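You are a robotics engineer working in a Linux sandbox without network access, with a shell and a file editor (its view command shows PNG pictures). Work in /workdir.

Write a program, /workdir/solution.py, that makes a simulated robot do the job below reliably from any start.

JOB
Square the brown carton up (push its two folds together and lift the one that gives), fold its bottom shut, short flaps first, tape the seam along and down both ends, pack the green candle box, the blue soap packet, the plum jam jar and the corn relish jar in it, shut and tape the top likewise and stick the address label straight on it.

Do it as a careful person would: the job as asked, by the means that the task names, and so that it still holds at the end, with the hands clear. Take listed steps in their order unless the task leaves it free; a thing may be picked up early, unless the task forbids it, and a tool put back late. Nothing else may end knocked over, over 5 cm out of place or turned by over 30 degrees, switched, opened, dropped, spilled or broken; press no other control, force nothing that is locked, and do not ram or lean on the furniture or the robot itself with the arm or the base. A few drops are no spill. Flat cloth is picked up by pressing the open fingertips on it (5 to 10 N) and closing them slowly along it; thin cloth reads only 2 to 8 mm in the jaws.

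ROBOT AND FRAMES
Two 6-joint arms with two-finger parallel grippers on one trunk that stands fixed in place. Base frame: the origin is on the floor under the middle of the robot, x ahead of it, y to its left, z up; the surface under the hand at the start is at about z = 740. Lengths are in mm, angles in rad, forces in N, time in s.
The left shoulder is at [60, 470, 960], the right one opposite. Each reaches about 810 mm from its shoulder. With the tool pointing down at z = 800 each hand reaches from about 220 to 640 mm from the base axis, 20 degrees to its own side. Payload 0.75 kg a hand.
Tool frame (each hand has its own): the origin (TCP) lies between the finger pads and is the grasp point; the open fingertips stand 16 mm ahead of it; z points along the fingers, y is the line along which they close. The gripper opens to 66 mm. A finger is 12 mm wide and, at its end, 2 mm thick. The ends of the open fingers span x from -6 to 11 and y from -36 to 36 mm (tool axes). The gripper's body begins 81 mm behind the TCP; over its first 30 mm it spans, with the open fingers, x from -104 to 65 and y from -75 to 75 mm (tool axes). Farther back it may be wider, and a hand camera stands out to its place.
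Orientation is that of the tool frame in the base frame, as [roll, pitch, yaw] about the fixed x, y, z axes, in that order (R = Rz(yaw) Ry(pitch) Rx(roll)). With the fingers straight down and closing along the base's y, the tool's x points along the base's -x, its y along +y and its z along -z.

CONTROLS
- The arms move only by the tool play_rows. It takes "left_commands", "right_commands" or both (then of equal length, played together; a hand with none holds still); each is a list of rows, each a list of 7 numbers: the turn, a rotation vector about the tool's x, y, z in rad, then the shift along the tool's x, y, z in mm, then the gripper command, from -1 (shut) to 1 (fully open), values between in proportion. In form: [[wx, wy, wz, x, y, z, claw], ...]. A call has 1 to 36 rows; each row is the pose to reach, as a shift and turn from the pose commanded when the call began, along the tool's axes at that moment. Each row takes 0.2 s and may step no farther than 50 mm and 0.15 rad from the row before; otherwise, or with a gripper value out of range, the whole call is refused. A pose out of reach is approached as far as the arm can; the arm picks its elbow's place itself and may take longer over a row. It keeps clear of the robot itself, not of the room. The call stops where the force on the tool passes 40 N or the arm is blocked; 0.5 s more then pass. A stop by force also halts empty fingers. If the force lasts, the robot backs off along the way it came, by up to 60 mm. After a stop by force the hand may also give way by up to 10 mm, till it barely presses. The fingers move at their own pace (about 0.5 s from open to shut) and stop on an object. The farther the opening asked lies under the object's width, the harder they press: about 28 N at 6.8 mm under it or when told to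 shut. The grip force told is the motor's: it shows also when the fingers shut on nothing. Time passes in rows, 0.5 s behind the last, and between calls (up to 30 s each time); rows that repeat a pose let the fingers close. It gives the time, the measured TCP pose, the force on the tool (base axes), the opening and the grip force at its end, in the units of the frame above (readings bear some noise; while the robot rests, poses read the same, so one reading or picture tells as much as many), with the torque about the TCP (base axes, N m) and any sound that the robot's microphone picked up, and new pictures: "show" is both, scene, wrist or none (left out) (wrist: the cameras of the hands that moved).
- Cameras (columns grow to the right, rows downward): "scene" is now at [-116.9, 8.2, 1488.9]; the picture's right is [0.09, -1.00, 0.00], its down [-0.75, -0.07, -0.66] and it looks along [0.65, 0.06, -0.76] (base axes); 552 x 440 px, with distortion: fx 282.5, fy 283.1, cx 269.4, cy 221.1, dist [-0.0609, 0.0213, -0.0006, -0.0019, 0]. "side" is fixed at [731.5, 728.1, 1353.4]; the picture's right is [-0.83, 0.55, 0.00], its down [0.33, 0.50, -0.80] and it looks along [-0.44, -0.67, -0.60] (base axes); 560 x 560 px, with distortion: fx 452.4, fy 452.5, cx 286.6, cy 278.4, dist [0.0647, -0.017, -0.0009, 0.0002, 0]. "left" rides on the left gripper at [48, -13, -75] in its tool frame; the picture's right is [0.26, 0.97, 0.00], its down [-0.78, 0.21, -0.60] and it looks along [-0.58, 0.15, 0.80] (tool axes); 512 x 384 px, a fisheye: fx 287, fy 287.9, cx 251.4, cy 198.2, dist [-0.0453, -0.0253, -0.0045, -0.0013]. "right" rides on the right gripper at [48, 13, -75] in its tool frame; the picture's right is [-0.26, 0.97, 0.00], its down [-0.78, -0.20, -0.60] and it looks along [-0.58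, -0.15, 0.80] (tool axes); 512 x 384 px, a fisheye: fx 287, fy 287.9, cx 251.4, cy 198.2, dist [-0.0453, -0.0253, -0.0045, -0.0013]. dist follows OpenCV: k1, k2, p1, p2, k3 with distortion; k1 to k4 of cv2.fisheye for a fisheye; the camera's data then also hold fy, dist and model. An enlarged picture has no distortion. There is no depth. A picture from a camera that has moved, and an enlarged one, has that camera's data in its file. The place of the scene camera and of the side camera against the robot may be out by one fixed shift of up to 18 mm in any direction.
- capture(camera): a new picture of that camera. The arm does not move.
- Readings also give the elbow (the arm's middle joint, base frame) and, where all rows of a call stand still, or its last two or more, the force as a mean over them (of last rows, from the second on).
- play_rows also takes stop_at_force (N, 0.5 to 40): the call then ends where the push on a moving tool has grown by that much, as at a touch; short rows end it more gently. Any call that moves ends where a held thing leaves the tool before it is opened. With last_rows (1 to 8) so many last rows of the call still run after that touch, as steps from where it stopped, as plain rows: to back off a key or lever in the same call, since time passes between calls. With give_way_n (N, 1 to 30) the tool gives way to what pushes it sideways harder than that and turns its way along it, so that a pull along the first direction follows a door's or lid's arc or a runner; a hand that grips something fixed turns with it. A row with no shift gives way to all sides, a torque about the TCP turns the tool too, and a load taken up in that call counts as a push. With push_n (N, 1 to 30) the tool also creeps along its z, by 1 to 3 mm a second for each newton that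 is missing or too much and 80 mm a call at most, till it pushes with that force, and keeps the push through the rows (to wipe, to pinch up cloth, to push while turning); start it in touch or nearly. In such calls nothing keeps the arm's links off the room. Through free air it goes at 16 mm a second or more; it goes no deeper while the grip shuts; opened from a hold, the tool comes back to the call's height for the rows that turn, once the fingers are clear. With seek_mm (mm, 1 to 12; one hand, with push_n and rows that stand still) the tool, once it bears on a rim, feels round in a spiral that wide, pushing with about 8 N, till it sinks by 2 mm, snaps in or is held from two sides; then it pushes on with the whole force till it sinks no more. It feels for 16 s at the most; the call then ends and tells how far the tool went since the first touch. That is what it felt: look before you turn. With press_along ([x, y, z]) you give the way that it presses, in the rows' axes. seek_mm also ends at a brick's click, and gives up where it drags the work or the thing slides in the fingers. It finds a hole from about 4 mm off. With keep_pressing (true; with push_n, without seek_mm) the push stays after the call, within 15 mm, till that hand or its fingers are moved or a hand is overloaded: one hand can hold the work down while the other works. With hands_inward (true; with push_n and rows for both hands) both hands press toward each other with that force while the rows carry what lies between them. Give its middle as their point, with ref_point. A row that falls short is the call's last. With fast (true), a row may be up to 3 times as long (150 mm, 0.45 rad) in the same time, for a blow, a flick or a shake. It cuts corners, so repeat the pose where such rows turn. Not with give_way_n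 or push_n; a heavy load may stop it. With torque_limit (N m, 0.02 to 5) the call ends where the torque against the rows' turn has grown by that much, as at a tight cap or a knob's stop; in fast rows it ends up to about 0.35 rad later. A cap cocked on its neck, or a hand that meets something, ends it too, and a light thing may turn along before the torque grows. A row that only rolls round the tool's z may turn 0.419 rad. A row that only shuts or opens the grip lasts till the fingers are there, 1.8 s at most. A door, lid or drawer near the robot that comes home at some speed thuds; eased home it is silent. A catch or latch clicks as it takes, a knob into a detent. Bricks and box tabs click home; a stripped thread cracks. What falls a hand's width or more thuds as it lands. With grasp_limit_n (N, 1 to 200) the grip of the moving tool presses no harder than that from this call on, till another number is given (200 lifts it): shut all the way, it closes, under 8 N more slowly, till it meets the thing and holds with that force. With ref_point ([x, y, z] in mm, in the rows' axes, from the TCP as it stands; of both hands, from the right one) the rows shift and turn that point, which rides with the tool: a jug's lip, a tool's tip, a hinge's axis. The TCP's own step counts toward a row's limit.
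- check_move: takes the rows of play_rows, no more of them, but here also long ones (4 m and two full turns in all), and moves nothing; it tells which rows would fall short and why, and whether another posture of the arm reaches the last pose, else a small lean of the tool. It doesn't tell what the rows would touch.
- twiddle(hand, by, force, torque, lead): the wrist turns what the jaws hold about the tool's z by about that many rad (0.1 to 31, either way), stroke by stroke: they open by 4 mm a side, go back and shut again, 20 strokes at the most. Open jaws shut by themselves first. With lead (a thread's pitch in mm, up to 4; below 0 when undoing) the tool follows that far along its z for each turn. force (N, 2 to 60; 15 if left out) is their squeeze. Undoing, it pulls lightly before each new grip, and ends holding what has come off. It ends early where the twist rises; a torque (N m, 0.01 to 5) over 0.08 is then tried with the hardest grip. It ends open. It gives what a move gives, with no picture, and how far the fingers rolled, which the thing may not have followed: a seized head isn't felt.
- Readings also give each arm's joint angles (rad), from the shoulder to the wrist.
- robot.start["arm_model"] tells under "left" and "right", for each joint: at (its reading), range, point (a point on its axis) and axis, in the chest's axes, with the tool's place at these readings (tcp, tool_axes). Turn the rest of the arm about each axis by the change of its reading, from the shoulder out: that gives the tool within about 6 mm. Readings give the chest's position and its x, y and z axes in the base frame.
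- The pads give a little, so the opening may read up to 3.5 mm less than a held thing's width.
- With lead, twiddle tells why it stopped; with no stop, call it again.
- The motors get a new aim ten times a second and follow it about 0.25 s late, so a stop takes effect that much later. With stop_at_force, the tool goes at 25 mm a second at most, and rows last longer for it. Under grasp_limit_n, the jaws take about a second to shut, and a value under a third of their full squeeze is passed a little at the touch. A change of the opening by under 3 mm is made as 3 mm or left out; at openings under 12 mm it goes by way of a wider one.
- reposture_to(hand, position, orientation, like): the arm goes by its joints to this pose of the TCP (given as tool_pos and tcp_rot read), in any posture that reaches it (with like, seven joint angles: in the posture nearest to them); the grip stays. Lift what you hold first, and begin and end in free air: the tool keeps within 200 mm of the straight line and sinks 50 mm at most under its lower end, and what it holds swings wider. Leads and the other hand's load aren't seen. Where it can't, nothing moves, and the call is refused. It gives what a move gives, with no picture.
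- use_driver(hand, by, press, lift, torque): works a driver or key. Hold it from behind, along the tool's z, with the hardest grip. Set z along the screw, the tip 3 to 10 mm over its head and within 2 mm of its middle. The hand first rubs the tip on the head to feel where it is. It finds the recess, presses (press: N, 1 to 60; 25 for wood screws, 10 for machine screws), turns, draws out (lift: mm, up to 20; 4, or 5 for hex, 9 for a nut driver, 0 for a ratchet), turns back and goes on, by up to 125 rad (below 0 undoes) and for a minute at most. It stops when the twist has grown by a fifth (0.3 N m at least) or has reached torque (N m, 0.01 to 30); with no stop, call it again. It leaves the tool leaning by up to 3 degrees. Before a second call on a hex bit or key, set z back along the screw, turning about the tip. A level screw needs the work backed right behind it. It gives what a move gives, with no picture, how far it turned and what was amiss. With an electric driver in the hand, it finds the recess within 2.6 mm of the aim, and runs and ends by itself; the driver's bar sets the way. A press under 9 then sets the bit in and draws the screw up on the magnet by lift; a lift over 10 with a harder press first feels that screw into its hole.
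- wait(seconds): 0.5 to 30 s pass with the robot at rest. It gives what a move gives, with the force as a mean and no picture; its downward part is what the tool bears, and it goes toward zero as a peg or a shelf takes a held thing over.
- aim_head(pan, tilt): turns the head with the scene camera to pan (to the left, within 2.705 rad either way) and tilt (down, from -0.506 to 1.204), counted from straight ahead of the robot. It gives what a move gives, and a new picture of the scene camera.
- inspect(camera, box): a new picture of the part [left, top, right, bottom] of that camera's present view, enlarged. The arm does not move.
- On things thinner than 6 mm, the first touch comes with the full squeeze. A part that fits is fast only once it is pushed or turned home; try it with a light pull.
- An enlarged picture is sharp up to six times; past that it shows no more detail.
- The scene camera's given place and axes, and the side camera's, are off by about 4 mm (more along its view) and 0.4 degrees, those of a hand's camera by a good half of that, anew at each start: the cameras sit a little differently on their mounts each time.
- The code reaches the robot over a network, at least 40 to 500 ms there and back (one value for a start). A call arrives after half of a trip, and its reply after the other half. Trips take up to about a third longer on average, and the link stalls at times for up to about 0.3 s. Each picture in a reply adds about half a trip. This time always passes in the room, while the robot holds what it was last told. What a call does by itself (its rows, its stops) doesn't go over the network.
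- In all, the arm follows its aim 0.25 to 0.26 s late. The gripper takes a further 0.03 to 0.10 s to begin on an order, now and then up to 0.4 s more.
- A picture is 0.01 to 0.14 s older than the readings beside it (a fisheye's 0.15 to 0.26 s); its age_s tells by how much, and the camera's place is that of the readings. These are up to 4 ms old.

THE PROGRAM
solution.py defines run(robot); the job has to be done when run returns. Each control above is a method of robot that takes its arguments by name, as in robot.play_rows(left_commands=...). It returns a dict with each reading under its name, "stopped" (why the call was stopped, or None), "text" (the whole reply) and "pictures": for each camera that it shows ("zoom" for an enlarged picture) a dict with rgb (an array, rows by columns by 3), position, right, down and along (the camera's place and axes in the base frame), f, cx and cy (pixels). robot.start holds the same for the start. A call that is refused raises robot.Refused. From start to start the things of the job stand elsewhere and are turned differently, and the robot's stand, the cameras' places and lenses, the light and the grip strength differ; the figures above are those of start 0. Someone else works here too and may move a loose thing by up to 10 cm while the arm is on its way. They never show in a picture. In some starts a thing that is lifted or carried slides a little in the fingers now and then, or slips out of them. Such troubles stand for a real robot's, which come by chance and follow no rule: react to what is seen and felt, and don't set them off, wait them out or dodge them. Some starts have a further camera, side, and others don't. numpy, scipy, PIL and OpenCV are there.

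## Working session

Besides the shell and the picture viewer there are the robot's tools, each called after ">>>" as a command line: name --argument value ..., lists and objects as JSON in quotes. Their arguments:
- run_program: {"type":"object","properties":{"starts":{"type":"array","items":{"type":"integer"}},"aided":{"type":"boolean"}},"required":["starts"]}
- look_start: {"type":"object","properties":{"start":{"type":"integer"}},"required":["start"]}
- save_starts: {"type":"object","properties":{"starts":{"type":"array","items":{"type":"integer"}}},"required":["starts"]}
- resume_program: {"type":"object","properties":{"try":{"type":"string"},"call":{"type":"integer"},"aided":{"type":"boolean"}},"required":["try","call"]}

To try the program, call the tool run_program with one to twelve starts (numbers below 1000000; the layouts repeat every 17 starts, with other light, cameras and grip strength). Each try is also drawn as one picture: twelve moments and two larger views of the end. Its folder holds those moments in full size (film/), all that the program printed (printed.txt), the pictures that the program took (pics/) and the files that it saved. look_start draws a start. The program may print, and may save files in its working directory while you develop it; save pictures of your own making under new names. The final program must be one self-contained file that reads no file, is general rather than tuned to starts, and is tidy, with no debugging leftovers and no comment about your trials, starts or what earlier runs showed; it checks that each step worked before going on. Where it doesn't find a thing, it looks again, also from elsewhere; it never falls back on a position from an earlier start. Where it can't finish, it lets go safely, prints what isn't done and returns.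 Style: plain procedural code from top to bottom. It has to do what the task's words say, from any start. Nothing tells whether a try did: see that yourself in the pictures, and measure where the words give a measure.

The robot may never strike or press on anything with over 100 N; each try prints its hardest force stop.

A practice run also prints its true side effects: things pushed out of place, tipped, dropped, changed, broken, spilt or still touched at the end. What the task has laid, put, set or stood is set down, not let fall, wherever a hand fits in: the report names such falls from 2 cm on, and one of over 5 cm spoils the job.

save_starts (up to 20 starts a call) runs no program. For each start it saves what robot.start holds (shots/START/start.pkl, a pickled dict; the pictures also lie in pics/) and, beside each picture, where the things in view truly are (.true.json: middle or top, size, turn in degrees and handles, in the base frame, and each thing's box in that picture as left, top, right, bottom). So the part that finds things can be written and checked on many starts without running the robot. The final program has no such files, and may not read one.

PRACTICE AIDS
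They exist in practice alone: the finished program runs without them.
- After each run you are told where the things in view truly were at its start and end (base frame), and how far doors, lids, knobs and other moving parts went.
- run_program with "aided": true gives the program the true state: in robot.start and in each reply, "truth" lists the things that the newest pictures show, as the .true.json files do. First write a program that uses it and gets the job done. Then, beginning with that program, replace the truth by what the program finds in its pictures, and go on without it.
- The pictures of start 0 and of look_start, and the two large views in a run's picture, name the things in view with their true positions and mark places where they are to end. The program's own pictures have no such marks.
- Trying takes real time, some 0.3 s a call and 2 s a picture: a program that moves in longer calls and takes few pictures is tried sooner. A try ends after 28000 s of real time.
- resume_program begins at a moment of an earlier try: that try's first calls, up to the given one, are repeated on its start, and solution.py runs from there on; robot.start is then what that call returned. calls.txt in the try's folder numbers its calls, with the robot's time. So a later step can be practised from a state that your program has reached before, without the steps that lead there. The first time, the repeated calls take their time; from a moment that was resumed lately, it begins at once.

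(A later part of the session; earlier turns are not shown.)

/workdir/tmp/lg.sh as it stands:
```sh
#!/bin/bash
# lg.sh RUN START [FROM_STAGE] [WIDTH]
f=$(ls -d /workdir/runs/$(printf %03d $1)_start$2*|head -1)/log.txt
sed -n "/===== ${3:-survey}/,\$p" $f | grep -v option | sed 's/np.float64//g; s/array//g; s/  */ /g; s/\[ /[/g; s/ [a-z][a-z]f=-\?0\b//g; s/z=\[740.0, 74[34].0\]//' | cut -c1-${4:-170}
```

>>> run_program --starts '[19,25,26,27,28,33]' --aided true

```text
start 19: the program ran to its end; ended at 561 s after 307 calls; force stops 0; side effects: none; picture: runs/091_start19/film.png
truly, at the start (base frame, mm): brown carton middle [426.0, 11.0, 742.0], turned -86.0 degrees; green candle box middle [463.0, 357.0, 760.0], turned -48.0 degrees; brown carton inside top [382.0, 7.0, 828.0], turned -86.0 degrees; blue soap packet middle [468.0, 209.0, 755.0], turned 14.0 degrees; plum jam jar middle [332.0, 316.0, 773.0], turned -75.0 degrees; corn relish jar middle [377.0, 233.0, 773.0], turned -95.0 degrees; address label middle [472.0, -403.0, 815.0], turned -129.0 degrees; brown carton front bottom flap middle [332.0, 4.0, 742.0], turned to 0.0 degrees (shut 90.0, open 0.0); brown carton left bottom flap middle [334.0, 39.0, 749.0], turned to 0.0 degrees (shut 90.0, open 0.0); brown carton back bottom flap middle [345.0, -166.0, 752.0], turned to 0.0 degrees (shut 90.0, open 0.0); brown carton left wall middle [423.0, 46.0, 749.0], turned to 2.0 degrees (shut 90.0, open 0.0); brown carton back wall middle [439.0, -159.0, 752.0], turned to 178.0 degrees (shut 90.0, open 0.0); brown carton front top flap middle [520.0, 17.0, 742.0], turned to 0.0 degrees (shut 90.0, open 0.0); brown carton left top flap middle [513.0, 52.0, 749.0], turned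 to 0.0 degrees (shut 90.0, open 0.0); brown carton back top flap middle [532.0, -152.0, 752.0], turned to 0.0 degrees (shut 90.0, open 0.0); label feeder middle [493.0, -419.0, 777.0], turned -129.0 degrees
truly, at the end (base frame, mm): brown carton middle [325.0, 95.0, 876.0], turned -148.0 degrees; green candle box middle [463.0, 357.0, 760.0], turned -48.0 degrees; brown carton inside top [370.0, 21.0, 921.0], turned -148.0 degrees; blue soap packet middle [479.0, 226.0, 755.0], turned 14.0 degrees; plum jam jar middle [332.0, 316.0, 773.0], turned -75.0 degrees; corn relish jar middle [377.0, 233.0, 773.0], turned -95.0 degrees; address label middle [472.0, -403.0, 815.0], turned -129.0 degrees; label feeder middle [493.0, -419.0, 777.0], turned -129.0 degrees
truly, parts that move: brown carton front bottom flap turns from 90 (shut) to 0 (open) degrees: 0 at the start, -1.6 to 90.6 on the way, 90.4 at the end; brown carton left bottom flap turns from 90 (shut) to 0 (open) degrees: 0 at the start, 0 to 172 on the way, 92.9 at the end; brown carton back bottom flap turns from 90 (shut) to 0 (open) degrees: 0 at the start, -11.9 to 90.5 on the way, 90.4 at the end; brown carton left wall turns from 90 (shut) to 0 (open) degrees: 2 at the start, 2 to 135 on the way, 90.2 at the end; brown carton back wall turns from 90 (shut) to 0 (open) degrees: 178 at the start, 45 to 178 on the way, 89.8 at the end; brown carton front top flap turns from 90 (shut) to 0 (open) degrees: 0 at the start, -0.5 to 2.6 on the way, 0.7 at the end; brown carton left top flap turns from 90 (shut) to 0 (open) degrees: 0 at the start, 0 to 0.2 on the way, 0.2 at the end; brown carton back top flap turns from 90 (shut) to 0 (open) degrees: 0 at the start, -0.3 to 1.5 on the way, 0.4 at the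 end
seal: stopped in row 4 (left hand): the arm was blocked; the commanded pose is now the measured one
stopped in row 5 (left hand): the arm was blocked; the commanded pose is now the measured one
seal: the red tape gun is not to be seen
seal: the red tape gun is not to be seen
seal: the red tape gun is not to be seen
TROUBLE in seal given up []

start 25: the program ran to its end; ended at 730 s after 341 calls; force stops 0; side effects: none; picture: runs/091_start25/film.png
truly, at the start (base frame, mm): brown carton middle [447.0, -31.0, 742.0], turned -68.0 degrees; green candle box middle [499.0, 329.0, 760.0], turned -92.0 degrees; brown carton inside top [405.0, -47.0, 828.0], turned -68.0 degrees; blue soap packet middle [513.0, 203.0, 755.0], turned 61.0 degrees; plum jam jar middle [382.0, 314.0, 773.0], turned -113.0 degrees; corn relish jar middle [398.0, 206.0, 773.0], turned -77.0 degrees; address label middle [656.0, -368.0, 815.0], turned -80.0 degrees; brown carton front bottom flap middle [359.0, -65.0, 742.0], turned to 0.0 degrees (shut 90.0, open 0.0); brown carton left bottom flap middle [350.0, -31.0, 749.0], turned to 0.0 degrees (shut 90.0, open 0.0); brown carton back bottom flap middle [422.0, -223.0, 752.0], turned to 0.0 degrees (shut 90.0, open 0.0); brown carton left wall middle [434.0, 2.0, 749.0], turned to 2.0 degrees (shut 90.0, open 0.0); brown carton back wall middle [509.0, -188.0, 752.0], turned to 178.0 degrees (shut 90.0, open 0.0); brown carton left top flap middle [517.0, 35.0, 749.0], turned to 0.0 degrees (shut 90.0, open 0.0); brown carton front top flap middle [534.0, 4.0, 742.0], turned to 0.0 degrees (shut 90.0, open 0.0); brown carton back top flap middle [596.0, -154.0, 752.0], turned to 0.0 degrees (shut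 90.0, open 0.0)
truly, at the end (base frame, mm): brown carton middle [343.0, 82.0, 876.0], turned -149.0 degrees; green candle box middle [499.0, 329.0, 760.0], turned -92.0 degrees; brown carton inside top [387.0, 7.0, 921.0], turned -149.0 degrees; blue soap packet middle [513.0, 203.0, 755.0], turned 61.0 degrees; plum jam jar middle [382.0, 314.0, 773.0], turned -113.0 degrees; corn relish jar middle [396.0, 416.0, 773.0], turned -76.0 degrees; address label middle [656.0, -368.0, 815.0], turned -80.0 degrees
truly, parts that move: brown carton front bottom flap turns from 90 (shut) to 0 (open) degrees: 0 at the start, -1.1 to 90.3 on the way, 90.2 at the end; brown carton left bottom flap turns from 90 (shut) to 0 (open) degrees: 0 at the start, 0 to 161.7 on the way, 90 at the end; brown carton back bottom flap turns from 90 (shut) to 0 (open) degrees: 0 at the start, -14.6 to 90.3 on the way, 90.2 at the end; brown carton left wall turns from 90 (shut) to 0 (open) degrees: 2 at the start, 2 to 135 on the way, 87.7 at the end; brown carton back wall turns from 90 (shut) to 0 (open) degrees: 178 at the start, 45 to 178 on the way, 92.3 at the end; brown carton left top flap turns from 90 (shut) to 0 (open) degrees: 0 at the start, 0 to 1.3 on the way, 1.1 at the end; brown carton front top flap turns from 90 (shut) to 0 (open) degrees: 0 at the start, -0.3 to 1.3 on the way, 1.3 at the end; brown carton back top flap turns from 90 (shut) to 0 (open) degrees: 0 at the start, -1.1 to 1.7 on the way, -0.8 at the end
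seal: stopped in row 4 (left hand): the arm was blocked; the commanded pose is now the measured one
stopped in row 5 (left hand): the arm was blocked; the commanded pose is now the measured one
seal: the left hand cannot reach [822. 209. 825.]
seal: the left hand cannot reach [817. 213. 825.]
seal: the left hand cannot reach [817. 213. 825.]
TROUBLE in seal given up []

start 26: the program ran to its end; ended at 511 s after 280 calls; force stops 0; side effects: none; picture: runs/091_start26/film.png
truly, at the start (base frame, mm): brown carton middle [466.0, -82.0, 742.0], turned -109.0 degrees; green candle box middle [473.0, 333.0, 760.0], turned -102.0 degrees; brown carton inside top [424.0, -68.0, 828.0], turned -109.0 degrees; blue soap packet middle [472.0, 110.0, 755.0], turned -12.0 degrees; plum jam jar middle [369.0, 322.0, 773.0], turned -14.0 degrees; corn relish jar middle [360.0, 135.0, 773.0], turned 38.0 degrees; address label middle [574.0, -412.0, 815.0], turned -79.0 degrees; brown carton back bottom flap middle [322.0, -213.0, 752.0], turned to 0.0 degrees (shut 90.0, open 0.0); brown carton left bottom flap middle [392.0, -20.0, 749.0], turned to 0.0 degrees (shut 90.0, open 0.0); brown carton right bottom flap middle [315.0, -247.0, 745.0], turned to -0.0 degrees (shut 90.0, open 0.0); brown carton back wall middle [411.0, -243.0, 752.0], turned to 178.0 degrees (shut 90.0, open 0.0); brown carton front bottom flap middle [377.0, -52.0, 742.0], turned to 0.0 degrees (shut 90.0, open 0.0); brown carton right wall middle [400.0, -276.0, 745.0], turned to 2.0 degrees (shut 90.0, open 0.0); brown carton left wall middle [477.0, -49.0, 749.0], turned to 2.0 degrees (shut 90.0, open 0.0); brown carton back top flap middle [500.0, -273.0, 752.0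], turned to 0.0 degrees (shut 90.0, open 0.0); red tape gun middle [631.0, 281.0, 769.0], turned -76.0 degrees
truly, at the end (base frame, mm): brown carton middle [345.0, 79.0, 876.0], turned -147.0 degrees; green candle box middle [473.0, 333.0, 760.0], turned -102.0 degrees; brown carton inside top [392.0, 7.0, 921.0], turned -147.0 degrees; blue soap packet middle [520.0, 230.0, 755.0], turned -12.0 degrees; plum jam jar middle [369.0, 322.0, 773.0], turned -14.0 degrees; corn relish jar middle [306.0, 399.0, 773.0], turned 33.0 degrees; address label middle [574.0, -412.0, 815.0], turned -79.0 degrees; label feeder middle [599.0, -407.0, 777.0], turned -79.0 degrees
truly, parts that move: brown carton back bottom flap turns from 90 (shut) to 0 (open) degrees: 0 at the start, -14.7 to 90.3 on the way, 53.4 at the end; brown carton left bottom flap turns from 90 (shut) to 0 (open) degrees: 0 at the start, 0 to 172 on the way, 91.7 at the end; brown carton right bottom flap turns from 90 (shut) to 0 (open) degrees: -0 at the start, -0 to 172 on the way, 91.5 at the end; brown carton back wall turns from 90 (shut) to 0 (open) degrees: 178 at the start, 45 to 178 on the way, 92.3 at the end; brown carton front bottom flap turns from 90 (shut) to 0 (open) degrees: 0 at the start, -0.9 to 90.3 on the way, 53.4 at the end; brown carton right wall turns from 90 (shut) to 0 (open) degrees: 2 at the start, 2 to 135 on the way, 87.7 at the end; brown carton left wall turns from 90 (shut) to 0 (open) degrees: 2 at the start, 2 to 135 on the way, 87.7 at the end; brown carton back top flap turns from 90 (shut) to 0 (open) degrees: 0 at the start, -0.6 to 1.8 on the way, 0.1 at the end
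seal: the left hand cannot reach [604. 318. 825.]
seal: the left hand cannot reach [604. 318. 825.]
seal: the left hand cannot reach [604. 318. 825.]
seal: the left hand cannot reach [604. 318. 825.]
TROUBLE in seal given up []

start 27: the program ran to its end; ended at 1321 s after 665 calls; force stops 0; side effects: none; picture: runs/091_start27/film.png
truly, at the start (base frame, mm): green candle box middle [422.0, 253.0, 760.0], turned -20.0 degrees; brown carton inside top [413.0, -55.0, 828.0], turned -93.0 degrees; blue soap packet middle [459.0, 398.0, 755.0], turned 127.0 degrees; plum jam jar middle [347.0, 357.0, 773.0], turned 126.0 degrees; corn relish jar middle [340.0, 148.0, 773.0], turned -83.0 degrees; address label middle [463.0, -422.0, 815.0], turned -121.0 degrees; brown carton back bottom flap middle [356.0, -222.0, 752.0], turned to 0.0 degrees (shut 90.0, open 0.0); brown carton front bottom flap middle [364.0, -53.0, 742.0], turned to 0.0 degrees (shut 90.0, open 0.0); brown carton left bottom flap middle [369.0, -18.0, 749.0], turned to 0.0 degrees (shut 90.0, open 0.0); brown carton right bottom flap middle [359.0, -258.0, 745.0], turned to -0.0 degrees (shut 90.0, open 0.0); brown carton back wall middle [450.0, -226.0, 752.0], turned to 178.0 degrees (shut 90.0, open 0.0); brown carton left wall middle [459.0, -22.0, 749.0], turned to 2.0 degrees (shut 90.0, open 0.0); brown carton right wall middle [449.0, -262.0, 745.0], turned to 2.0 degrees (shut 90.0, open 0.0); brown carton back top flap middle [544.0, -230.0, 752.0], turned to 0.0 degrees (shut 90.0, open 0.0); brown carton front top flap middle [551.0, -61.0, 742.0], turned to 0.0 degrees (shut 90.0, open 0.0); brown carton left top flap middle [549.0, -25.0, 749.0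], turned to 0.0 degrees (shut 90.0, open 0.0)
truly, at the end (base frame, mm): brown carton middle [357.0, 82.0, 792.0], turned 33.0 degrees; green candle box middle [460.0, -21.0, 767.0], turned 37.0 degrees; brown carton inside top [404.0, 9.0, 748.0], turned 33.0 degrees; plum jam jar middle [449.0, 55.0, 781.0], turned 128.0 degrees; corn relish jar middle [393.0, 21.0, 777.0], turned -108.0 degrees; address label middle [463.0, -422.0, 815.0], turned -121.0 degrees; label feeder middle [485.0, -435.0, 777.0], turned -121.0 degrees
truly, parts that move: brown carton back bottom flap turns from 90 (shut) to 0 (open) degrees: 0 at the start, -13.1 to 90.4 on the way, 90 at the end; brown carton front bottom flap turns from 90 (shut) to 0 (open) degrees: 0 at the start, -1.4 to 90.6 on the way, 90 at the end; brown carton left bottom flap turns from 90 (shut) to 0 (open) degrees: 0 at the start, 0 to 168.9 on the way, 89.7 at the end; brown carton right bottom flap turns from 90 (shut) to 0 (open) degrees: -0 at the start, -0 to 172 on the way, 89.7 at the end; brown carton back wall turns from 90 (shut) to 0 (open) degrees: 178 at the start, 45 to 178 on the way, 91.1 at the end; brown carton left wall turns from 90 (shut) to 0 (open) degrees: 2 at the start, 2 to 135 on the way, 88.9 at the end; brown carton right wall turns from 90 (shut) to 0 (open) degrees: 2 at the start, 2 to 135 on the way, 88.9 at the end; brown carton back top flap turns from 90 (shut) to 0 (open) degrees: 0 at the start, -80.7 to 90.3 on the way, 90 at the end
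seal: stopped in row 3 (left hand): the arm was blocked (hand on something outside); the commanded pose is now the measured one
stopped in row 5 (left hand): the arm was blocked; the commanded pose is now the measured one
seal: the left hand cannot reach [696. 326. 825.]
seal: the left hand cannot reach [696. 325. 825.]
seal: the left hand cannot reach [696. 325. 825.]
TROUBLE in seal2 given up []

start 28: the program ran to its end; ended at 1548 s after 758 calls; force stops 0; side effects: none; picture: runs/091_start28/film.png
truly, at the start (base frame, mm): brown carton middle [322.0, 52.0, 742.0], turned -80.0 degrees; green candle box middle [359.0, 437.0, 760.0], turned -92.0 degrees; brown carton inside top [278.0, 45.0, 828.0], turned -80.0 degrees; blue soap packet middle [363.0, 340.0, 755.0], turned -1.0 degrees; plum jam jar middle [282.0, 440.0, 773.0], turned -179.0 degrees; corn relish jar middle [273.0, 312.0, 773.0], turned -25.0 degrees; address label middle [407.0, -308.0, 815.0], turned -123.0 degrees; brown carton left wall middle [316.0, 87.0, 749.0], turned to 2.0 degrees (shut 90.0, open 0.0); brown carton front top flap middle [414.0, 68.0, 742.0], turned to 0.0 degrees (shut 90.0, open 0.0); brown carton left top flap middle [405.0, 102.0, 749.0], turned to 0.0 degrees (shut 90.0, open 0.0); brown carton back wall middle [351.0, -115.0, 752.0], turned to 178.0 degrees (shut 90.0, open 0.0); brown carton back top flap middle [443.0, -99.0, 752.0], turned to 0.0 degrees (shut 90.0, open 0.0); brown carton front bottom flap middle [229.0, 37.0, 742.0], turned to 0.0 degrees (shut 90.0, open 0.0); brown carton left bottom flap middle [227.0, 72.0, 749.0], turned to 0.0 degrees (shut 90.0, open 0.0); brown carton back bottom flap middle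 [258.0, -131.0, 752.0], turned to 0.0 degrees (shut 90.0, open 0.0); leaflet middle [661.0, 16.0, 873.0], turned -100.0 degrees
truly, at the end (base frame, mm): brown carton middle [352.0, 116.0, 876.0], turned -138.0 degrees; green candle box middle [359.0, 437.0, 760.0], turned -92.0 degrees; brown carton inside top [409.0, 51.0, 921.0], turned -138.0 degrees; blue soap packet middle [363.0, 340.0, 755.0], turned -1.0 degrees; plum jam jar middle [282.0, 440.0, 773.0], turned -179.0 degrees; corn relish jar middle [273.0, 312.0, 773.0], turned -25.0 degrees; address label middle [407.0, -308.0, 815.0], turned -123.0 degrees; label feeder middle [429.0, -322.0, 777.0], turned -123.0 degrees; red tape gun middle [510.0, 444.0, 769.0], turned -101.0 degrees
truly, parts that move: brown carton left wall turns from 90 (shut) to 0 (open) degrees: 2 at the start, 2 to 135 on the way, 88.5 at the end; brown carton front top flap turns from 90 (shut) to 0 (open) degrees: 0 at the start, -1.1 to 1.6 on the way, 0.4 at the end; brown carton left top flap turns from 90 (shut) to 0 (open) degrees: 0 at the start, 0 to 0.3 on the way, 0.2 at the end; brown carton back wall turns from 90 (shut) to 0 (open) degrees: 178 at the start, 45 to 178 on the way, 91.5 at the end; brown carton back top flap turns from 90 (shut) to 0 (open) degrees: 0 at the start, -0.8 to 2.3 on the way, 0.5 at the end; brown carton front bottom flap turns from 90 (shut) to 0 (open) degrees: 0 at the start, -0.7 to 90.5 on the way, 90.4 at the end; brown carton left bottom flap turns from 90 (shut) to 0 (open) degrees: 0 at the start, 0 to 172 on the way, 92.6 at the end; brown carton back bottom flap turns from 90 (shut) to 0 (open) degrees: 0 at the start, -12.7 to 90.4 on the way, 89.9 at the end
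seal: the tape does not cover the seam and both ends
seal: the tape does not cover the seam and both ends
seal: the tape does not cover the seam and both ends
seal: the tape does not cover the seam and both ends
TROUBLE in seal given up []

start 33: the program ran to its end; ended at 1246 s after 691 calls; force stops 0; side effects: none; picture: runs/091_start33/film.png
truly, at the start (base frame, mm): brown carton middle [359.0, 124.0, 742.0], turned -88.0 degrees; green candle box middle [450.0, 439.0, 760.0], turned -88.0 degrees; brown carton inside top [315.0, 122.0, 828.0], turned -88.0 degrees; blue soap packet middle [396.0, 326.0, 755.0], turned 16.0 degrees; plum jam jar middle [299.0, 486.0, 773.0], turned -104.0 degrees; corn relish jar middle [288.0, 373.0, 773.0], turned 111.0 degrees; address label middle [448.0, -246.0, 815.0], turned -77.0 degrees; brown carton back bottom flap middle [272.0, -49.0, 752.0], turned to 0.0 degrees (shut 90.0, open 0.0); brown carton back wall middle [365.0, -46.0, 752.0], turned to 178.0 degrees (shut 90.0, open 0.0); brown carton front bottom flap middle [266.0, 121.0, 742.0], turned to 0.0 degrees (shut 90.0, open 0.0); brown carton left bottom flap middle [268.0, 156.0, 749.0], turned to 0.0 degrees (shut 90.0, open 0.0); brown carton left wall middle [358.0, 159.0, 749.0], turned to 2.0 degrees (shut 90.0, open 0.0); brown carton back top flap middle [459.0, -42.0, 752.0], turned to 0.0 degrees (shut 90.0, open 0.0); brown carton front top flap middle [453.0, 127.0, 742.0], turned to 0.0 degrees (shut 90.0, open 0.0); brown carton left top flap middle [448.0, 162.0, 749.0], turned to 0.0 degrees (shut 90.0, open 0.0); red tape gun middle [585.0, 490.0, 769.0], turned -95.0 degrees
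truly, at the end (base frame, mm): brown carton middle [367.0, 177.0, 876.0], turned -151.0 degrees; green candle box middle [450.0, 439.0, 760.0], turned -88.0 degrees; brown carton inside top [409.0, 101.0, 921.0], turned -151.0 degrees; blue soap packet middle [396.0, 326.0, 755.0], turned 16.0 degrees; plum jam jar middle [299.0, 486.0, 773.0], turned -104.0 degrees; corn relish jar middle [288.0, 373.0, 773.0], turned 111.0 degrees; address label middle [448.0, -246.0, 815.0], turned -77.0 degrees; brown carton front bottom flap middle [388.0, 139.0, 927.0], turned to 90.3 degrees (shut 90.0, open 0.0)
truly, parts that move: brown carton back bottom flap turns from 90 (shut) to 0 (open) degrees: 0 at the start, -13.3 to 90.4 on the way, 90.2 at the end; brown carton back wall turns from 90 (shut) to 0 (open) degrees: 178 at the start, 45 to 178 on the way, 91.1 at the end; brown carton front bottom flap turns from 90 (shut) to 0 (open) degrees: 0 at the start, -0.5 to 90.5 on the way, 90.3 at the end; brown carton left bottom flap turns from 90 (shut) to 0 (open) degrees: 0 at the start, 0 to 172 on the way, 92.1 at the end; brown carton left wall turns from 90 (shut) to 0 (open) degrees: 2 at the start, 2 to 135 on the way, 88.9 at the end; brown carton back top flap turns from 90 (shut) to 0 (open) degrees: 0 at the start, -0.8 to 2.4 on the way, -0.4 at the end; brown carton front top flap turns from 90 (shut) to 0 (open) degrees: 0 at the start, -1.1 to 1.6 on the way, 0.9 at the end; brown carton left top flap turns from 90 (shut) to 0 (open) degrees: 0 at the start, 0 to 0.1 on the way, 0 at the end
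seal: the tape does not cover the seam and both ends
seal: the tape does not cover the seam and both ends
seal: stopped in row 5 (left hand): the arm was blocked; the commanded pose is now the measured one
seal: stopped in row 4 (left hand): the arm was blocked; the commanded pose is now the measured one
stopped in row 5 (left hand): the arm was blocked (hand on something outside); the commanded pose is now the measured one
TROUBLE in seal given up []
```

```bash
cd /workdir; for s in 19 28; do echo "--- $s"; tmp/lg.sh 91 $s tape_along 150 | grep -v '!! ..heard' | sed 's/heard: //; s/ 21.[78]//' | awk '/tape_far_end/{f++} {a[NR]=$0} f==1&&!p{for(i=NR-3;i<NR;i++)print a[i]; p=1} p&&n++<24{print}' | grep -v "look \["; done; grep -h " tape \[[^]]*\]$" runs/091_start{27,28,33}/log.txt | sed 's/  */ /g; s/\. / /g'
```

```text
--- 19
[239 452.5] roller [42. 3. -21.] lag [0, -1, 1] F [2, -4, 5] 
[240 454.4] roller [79. 2. -22.] lag [0, -1, 2] F [2, -5, 4] 
[241 456.4] roller [119. 2. -22.] lag [-1, -1, 2] F [2, -4, 2] 
[241 456.4] ===== tape_far_end()
[247 471.1] roller [157. 1. 23.] lag [-1, 0, 1] F [5, -5, 3] 
[250 474.8] held [11. 3. 1. 0. -25. 0.] m 0.13 roller [162. -67. -10.] err c [-2. 22. -6.] h [5. 4. -5.]
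[251 477.5] roller [119. 1. -1.] lag [-1, 0, 1] F [-5, 5, 7] 
[252 478.4] roller [119. 1. -1.] lag [-1, 0, 1] F [-5, 5, 8] 
[253 481.2] roller [118. -0. -10.] lag [-1, 1, 2] F [-5, 5, 6] 
[254 482.1] roller [118. 0. -10.] lag [0, 1, 2] F [-6, 6, 7] 
[255 484.9] roller [119. 1. -15.] lag [-1, 1, 1] F [-6, 5, 7] 
[256 485.8] roller [119. 1. -15.] lag [-1, 0, 1] F [-5, 5, 7] 
[257 488.6] roller [119. 1. -24.] lag [-1, 1, 2] F [-5, 5, 8] 
[258 489.5] roller [119. 1. -23.] lag [-1, 1, 2] F [-6, 5, 8] 
[259 492.1] roller [117. -1. -54.] lag [0, 2, 0] F [3, -5, 1] 
[260 493.8] roller [150. -1. -55.] lag [0, 1, 1] F [5, -4, 1] 
[261 493.8] !! ['stopped in row 4 (left hand): the arm was blocked; the commanded pose is now the measured one']
[261 495.5] TROUBLE stopped in row 4 (left hand): the arm was blocked; the commanded pose is now the measured one seal:2173 tape_seam:1784 g:2304 tape
[265 499.6] !! ['stopped in row 5 (left hand): the arm was blocked; the commanded pose is now the measured one']
[270 511.2] !! ["left hand out of reach, approached as far as the arm can: row 16 (row 16: the arm can't take that pose from this posture; short by 12
[271 515.4] !! ["left hand out of reach, approached as far as the arm can: row 2 (row 2: the arm can't take that pose from this posture; short by 12.0
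[273 525.2] marks [7466. 6931. 4853.]
[275 525.2] saw tape [820. 474. -147.] m 0.27
[275 525.2] saw candle [465. 361. -51.] m 0.72 err [2. 4. -3.]
--- 28
[261 516.4] roller [41. 0. -24.] lag [1, 0, 0] F [0, 6, 6] 
[262 518.5] roller [81. 2. -25.] lag [0, 0, 1] F [1, -4, 3] 
[263 520.6] roller [119. 1. -24.] lag [0, -1, 0] F [1, -5, 4] 
[263 520.6] ===== tape_far_end()
[269 537.3] roller [156. 4. 24.] lag [0, -1, -1] F [4, -5, 5] 
[274 543.8] held [8. 1. 1. -1. -16. 0.] m 0.09 roller [160. -51. -1.] err c [-10. 20. -5.] h [-1. -2. -5.]
[275 546.9] roller [119. 1. -2.] lag [-1, 0, 0] F [-3, 6, 7] 
[276 548.0] roller [119. 1. -2.] lag [-1, 0, 0] F [-4, 4, 8] 
[277 550.9] roller [119. 2. -9.] lag [-1, -1, 0] F [-4, 5, 9] 
[278 552.1] roller [119. 2. -9.] lag [-1, -1, 0] F [-4, 5, 8] 
[279 554.9] roller [120. 1. -16.] lag [-2, 0, 0] F [-3, 5, 7] 
[280 556.1] roller [119. 2. -15.] lag [-1, -1, 0] F [-4, 4, 9] 
[281 559.2] roller [120. 1. -22.] lag [-2, -1, 0] F [-3, 4, 7] 
[282 560.3] roller [119. -0. -22.] lag [-1, 0, -1] F [-4, 5, 8] 
[283 563.0] roller [118. 0. -54.] lag [0, 0, -1] F [2, -4, 2] 
[284 564.9] roller [151. 1. -53.] lag [-1, 0, -1] F [4, -5, 2] 
[286 566.6] held [7. 2. -4. -1. -11. 1.] m 0.08 roller [156. -29. -6.] err c [-11. 30. -4.] h [1. -1. -5.]
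[287 569.8] roller [120. 2. -2.] lag [-2, -1, 0] F [-4, 5, 7] 
[288 570.9] roller [120. 2. -2.] lag [-2, -1, 0] F [-4, 5, 8] 
[289 573.8] roller [119. 1. -8.] lag [-1, -1, 0] F [-5, 5, 7] 
[290 574.9] roller [119. 1. -8.] lag [-1, -1, -1] F [-4, 4, 8] 
[291 577.8] roller [120. 1. -17.] lag [-2, 0, 0] F [-4, 5, 8] 
[292 578.9] roller [119. 2. -16.] lag [-1, -1, 0] F [-4, 5, 8] 
[293 581.8] roller [119. 1. -22.] lag [-2, -1, 0] F [-3, 6, 8] 
[294 582.9] roller [119. 1. -22.] lag [-2, -1, 0] F [-4, 5, 7] 
[348 675.6] tape [ 4 4 4 11 11 10 10 10 10 10 10 9 9 9 9 9 8 8 8.]
[348 675.6] tape [5 4 4.]
[328 671.6] tape [ 4 4 3 11 10 10 9 -0 -1 -0 -0 0 -0 -1 -1 -0 -0 -0 0.]
[328 671.6] tape [ 0 -1 0.]
[474 967.9] tape [ 4 4 3 11 10 9 9 9 8 8 8 8 7 7 8 8 8 8 8.]
[474 967.9] tape [5 0 0.]
[612 1253.3] tape [4 6 5 9 9 8 8 8 8 8 8 7 7 9 8 8 7 7 7.]
[612 1253.3] tape [ 5 -0 -0.]
[750 1535.8] tape [6 6 6 9 9 9 8 8 8 7 8 7 8 8 8 7 7 7 7.]
[750 1535.8] tape [ 5 0 -0.]
[308 568.4] tape [ 1 0 1 10 11 11 11 -1 -0 1 1 0 0 -0 0 0 -1 0 -1.]
[308 568.4] tape [-0 0 0.]
[420 777.6] tape [ 2 1 1 11 12 10 12 11 11 11 9 9 10 9 10 9 9 8 8.]
[420 777.6] tape [5 5 6.]
```

```bash
cd /workdir && for s in 19 28 33 27; do echo "--- $s"; tmp/lg.sh 91 $s tape_along 150 | grep -v '!! ..heard' | sed 's/heard: //; s/ 21.[78]//; s/^[^]]*\] //; s/roller //' | sed '/tape_far_end/q' | grep -v "look \[\|=====" | awk '/held/{h=$0;next} {a[n++]=$0} END{print h; for(i=n-11;i<n;i++)print a[i]}'; done
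```

```text
--- 19
held [9. -4. 1. 1. -5. -2.] m 0.77 [-113. -0. 26.] err c [1. 7. -3.] h [2. 6. -3.]
[-113. -6. 10.] lag [1, -4, -20] F [1, 1, -10] 
[-80. -3. 11.] lag [1, -5, -21] F [2, 5, -3] rip
[-38. -2. 3.] lag [0, -3, -13] F [1, 5, 1] 
[-113. -3. -5.] lag [2, -2, -10] F [1, 1, -1] 22.0 
[-36. 1. -17.] lag [0, 1, 2] F [1, 7, 7] 
[-112. 0. -22.] lag [0, 1, 2] F [0, 1, 1] 
[-35. 0. -21.] lag [-1, 1, 1] F [0, 6, 5] 
[2. 3. -21.] lag [1, 0, 1] F [0, 7, 5] 
[42. 3. -21.] lag [0, -1, 1] F [2, -4, 5] 
[79. 2. -22.] lag [0, -1, 2] F [2, -5, 4] 
[119. 2. -22.] lag [-1, -1, 2] F [2, -4, 2] 
--- 28
held [8. -3. 4. -2. 0. -1.] m 0.78 [-114. -0. 27.] err c [-8. 5. -6.] h [-7. 3. -7.]
[-114. -7. 7.] lag [1, -3, -20] F [1, 1, -9] 
[-79. -5. 7.] lag [0, -4, -21] F [3, 4, -2] rip
[-38. -3. -3.] lag [0, -2, -11] F [2, 5, 3] 
[-111. -5. -4.] lag [0, -2, -15] F [0, 0, -5] snap
[-38. -3. -5.] lag [0, -3, -14] F [2, 5, 2] 
[-111. -5. -10.] lag [0, -2, -14] F [0, 1, -4] 
[-36. -0. -25.] lag [0, 1, 1] F [2, 7, 7] 
[4. 1. -24.] lag [-1, 0, 0] F [1, 5, 6] 
[41. 0. -24.] lag [1, 0, 0] F [0, 6, 6] 
[81. 2. -25.] lag [0, 0, 1] F [1, -4, 3] 
[119. 1. -24.] lag [0, -1, 0] F [1, -5, 4] 
--- 33
held [5. -1. 1. -1. 0. -2.] m 0.70 [-112. 0. 27.] err c [-7. 4. -6.] h [-5. 2. -6.]
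[-113. -7. 8.] lag [0, -2, -22] F [1, -1, -8] 
[-79. -7. 8.] lag [1, -3, -22] F [3, 5, -2] rip
[-37. -4. -5.] lag [0, 0, -9] F [1, 6, 5] 
[-112. -5. -6.] lag [0, 0, -13] F [2, 1, -2] 
[-40. -6. -7.] lag [1, 0, -12] F [2, 6, 3] 
[-114. -5. -9.] lag [1, 0, -15] F [1, 1, -3] 
[-36. -2. -21.] lag [-1, 1, -3] F [2, 6, 6] 
[3. -3. -21.] lag [0, 2, -3] F [2, 6, 7] 
[43. -3. -20.] lag [-1, 2, -4] F [0, 6, 6] 
[82. -1. -20.] lag [-1, 0, -4] F [1, -5, 4] 
[120. -1. -21.] lag [0, 0, -3] F [1, -5, 2] 
--- 27
held [6. -4. 8. -2. -0. -1.] m 0.75 [-114. 0. 27.] err c [-8. 4. -2.] h [-5. 1. -3.]
[-113. -1. 12.] lag [1, -2, -10] F [0, 1, -3] rip
[-114. -2. 12.] lag [1, -3, -13] F [0, 0, -5] 
[-114. -3. 11.] lag [1, -3, -17] F [0, 0, -6] 
[-115. -4. 11.] lag [2, -5, -21] F [0, 1, -9] 
[-116. -6. 11.] lag [2, -5, -25] F [2, 0, -11] 
[-84. -4. 11.] lag [4, -5, -25] F [2, 5, -4] rip
[-41. -6. 11.] lag [2, -5, -25] F [2, 4, -4] rip
[-5. -6. 11.] lag [5, -4, -25] F [1, -5, -6] rip
[36. -7. 11.] lag [3, -3, -25] F [4, -4, -6] rip
[76. -7. 11.] lag [2, -4, -24] F [3, -5, -8] rip
[118. -8. 10.] lag [1, -2, -24] F [1, -6, -5] rip
```

```bash
cd /workdir && wc -l *.py
```

```text
   543 core.py
   120 dev.py
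    67 dry.py
     0 dry_more.py
    23 final.py
  2170 final_solution.py
   324 lib2.py
   242 look1.py
    17 mk.py
    58 model.py
   253 sight.py
  2327 solution.py
    26 vis.py
   434 work1.py
   256 work2.py
   198 work3.py
   118 work4.py
   103 work5.py
  7279 total
```

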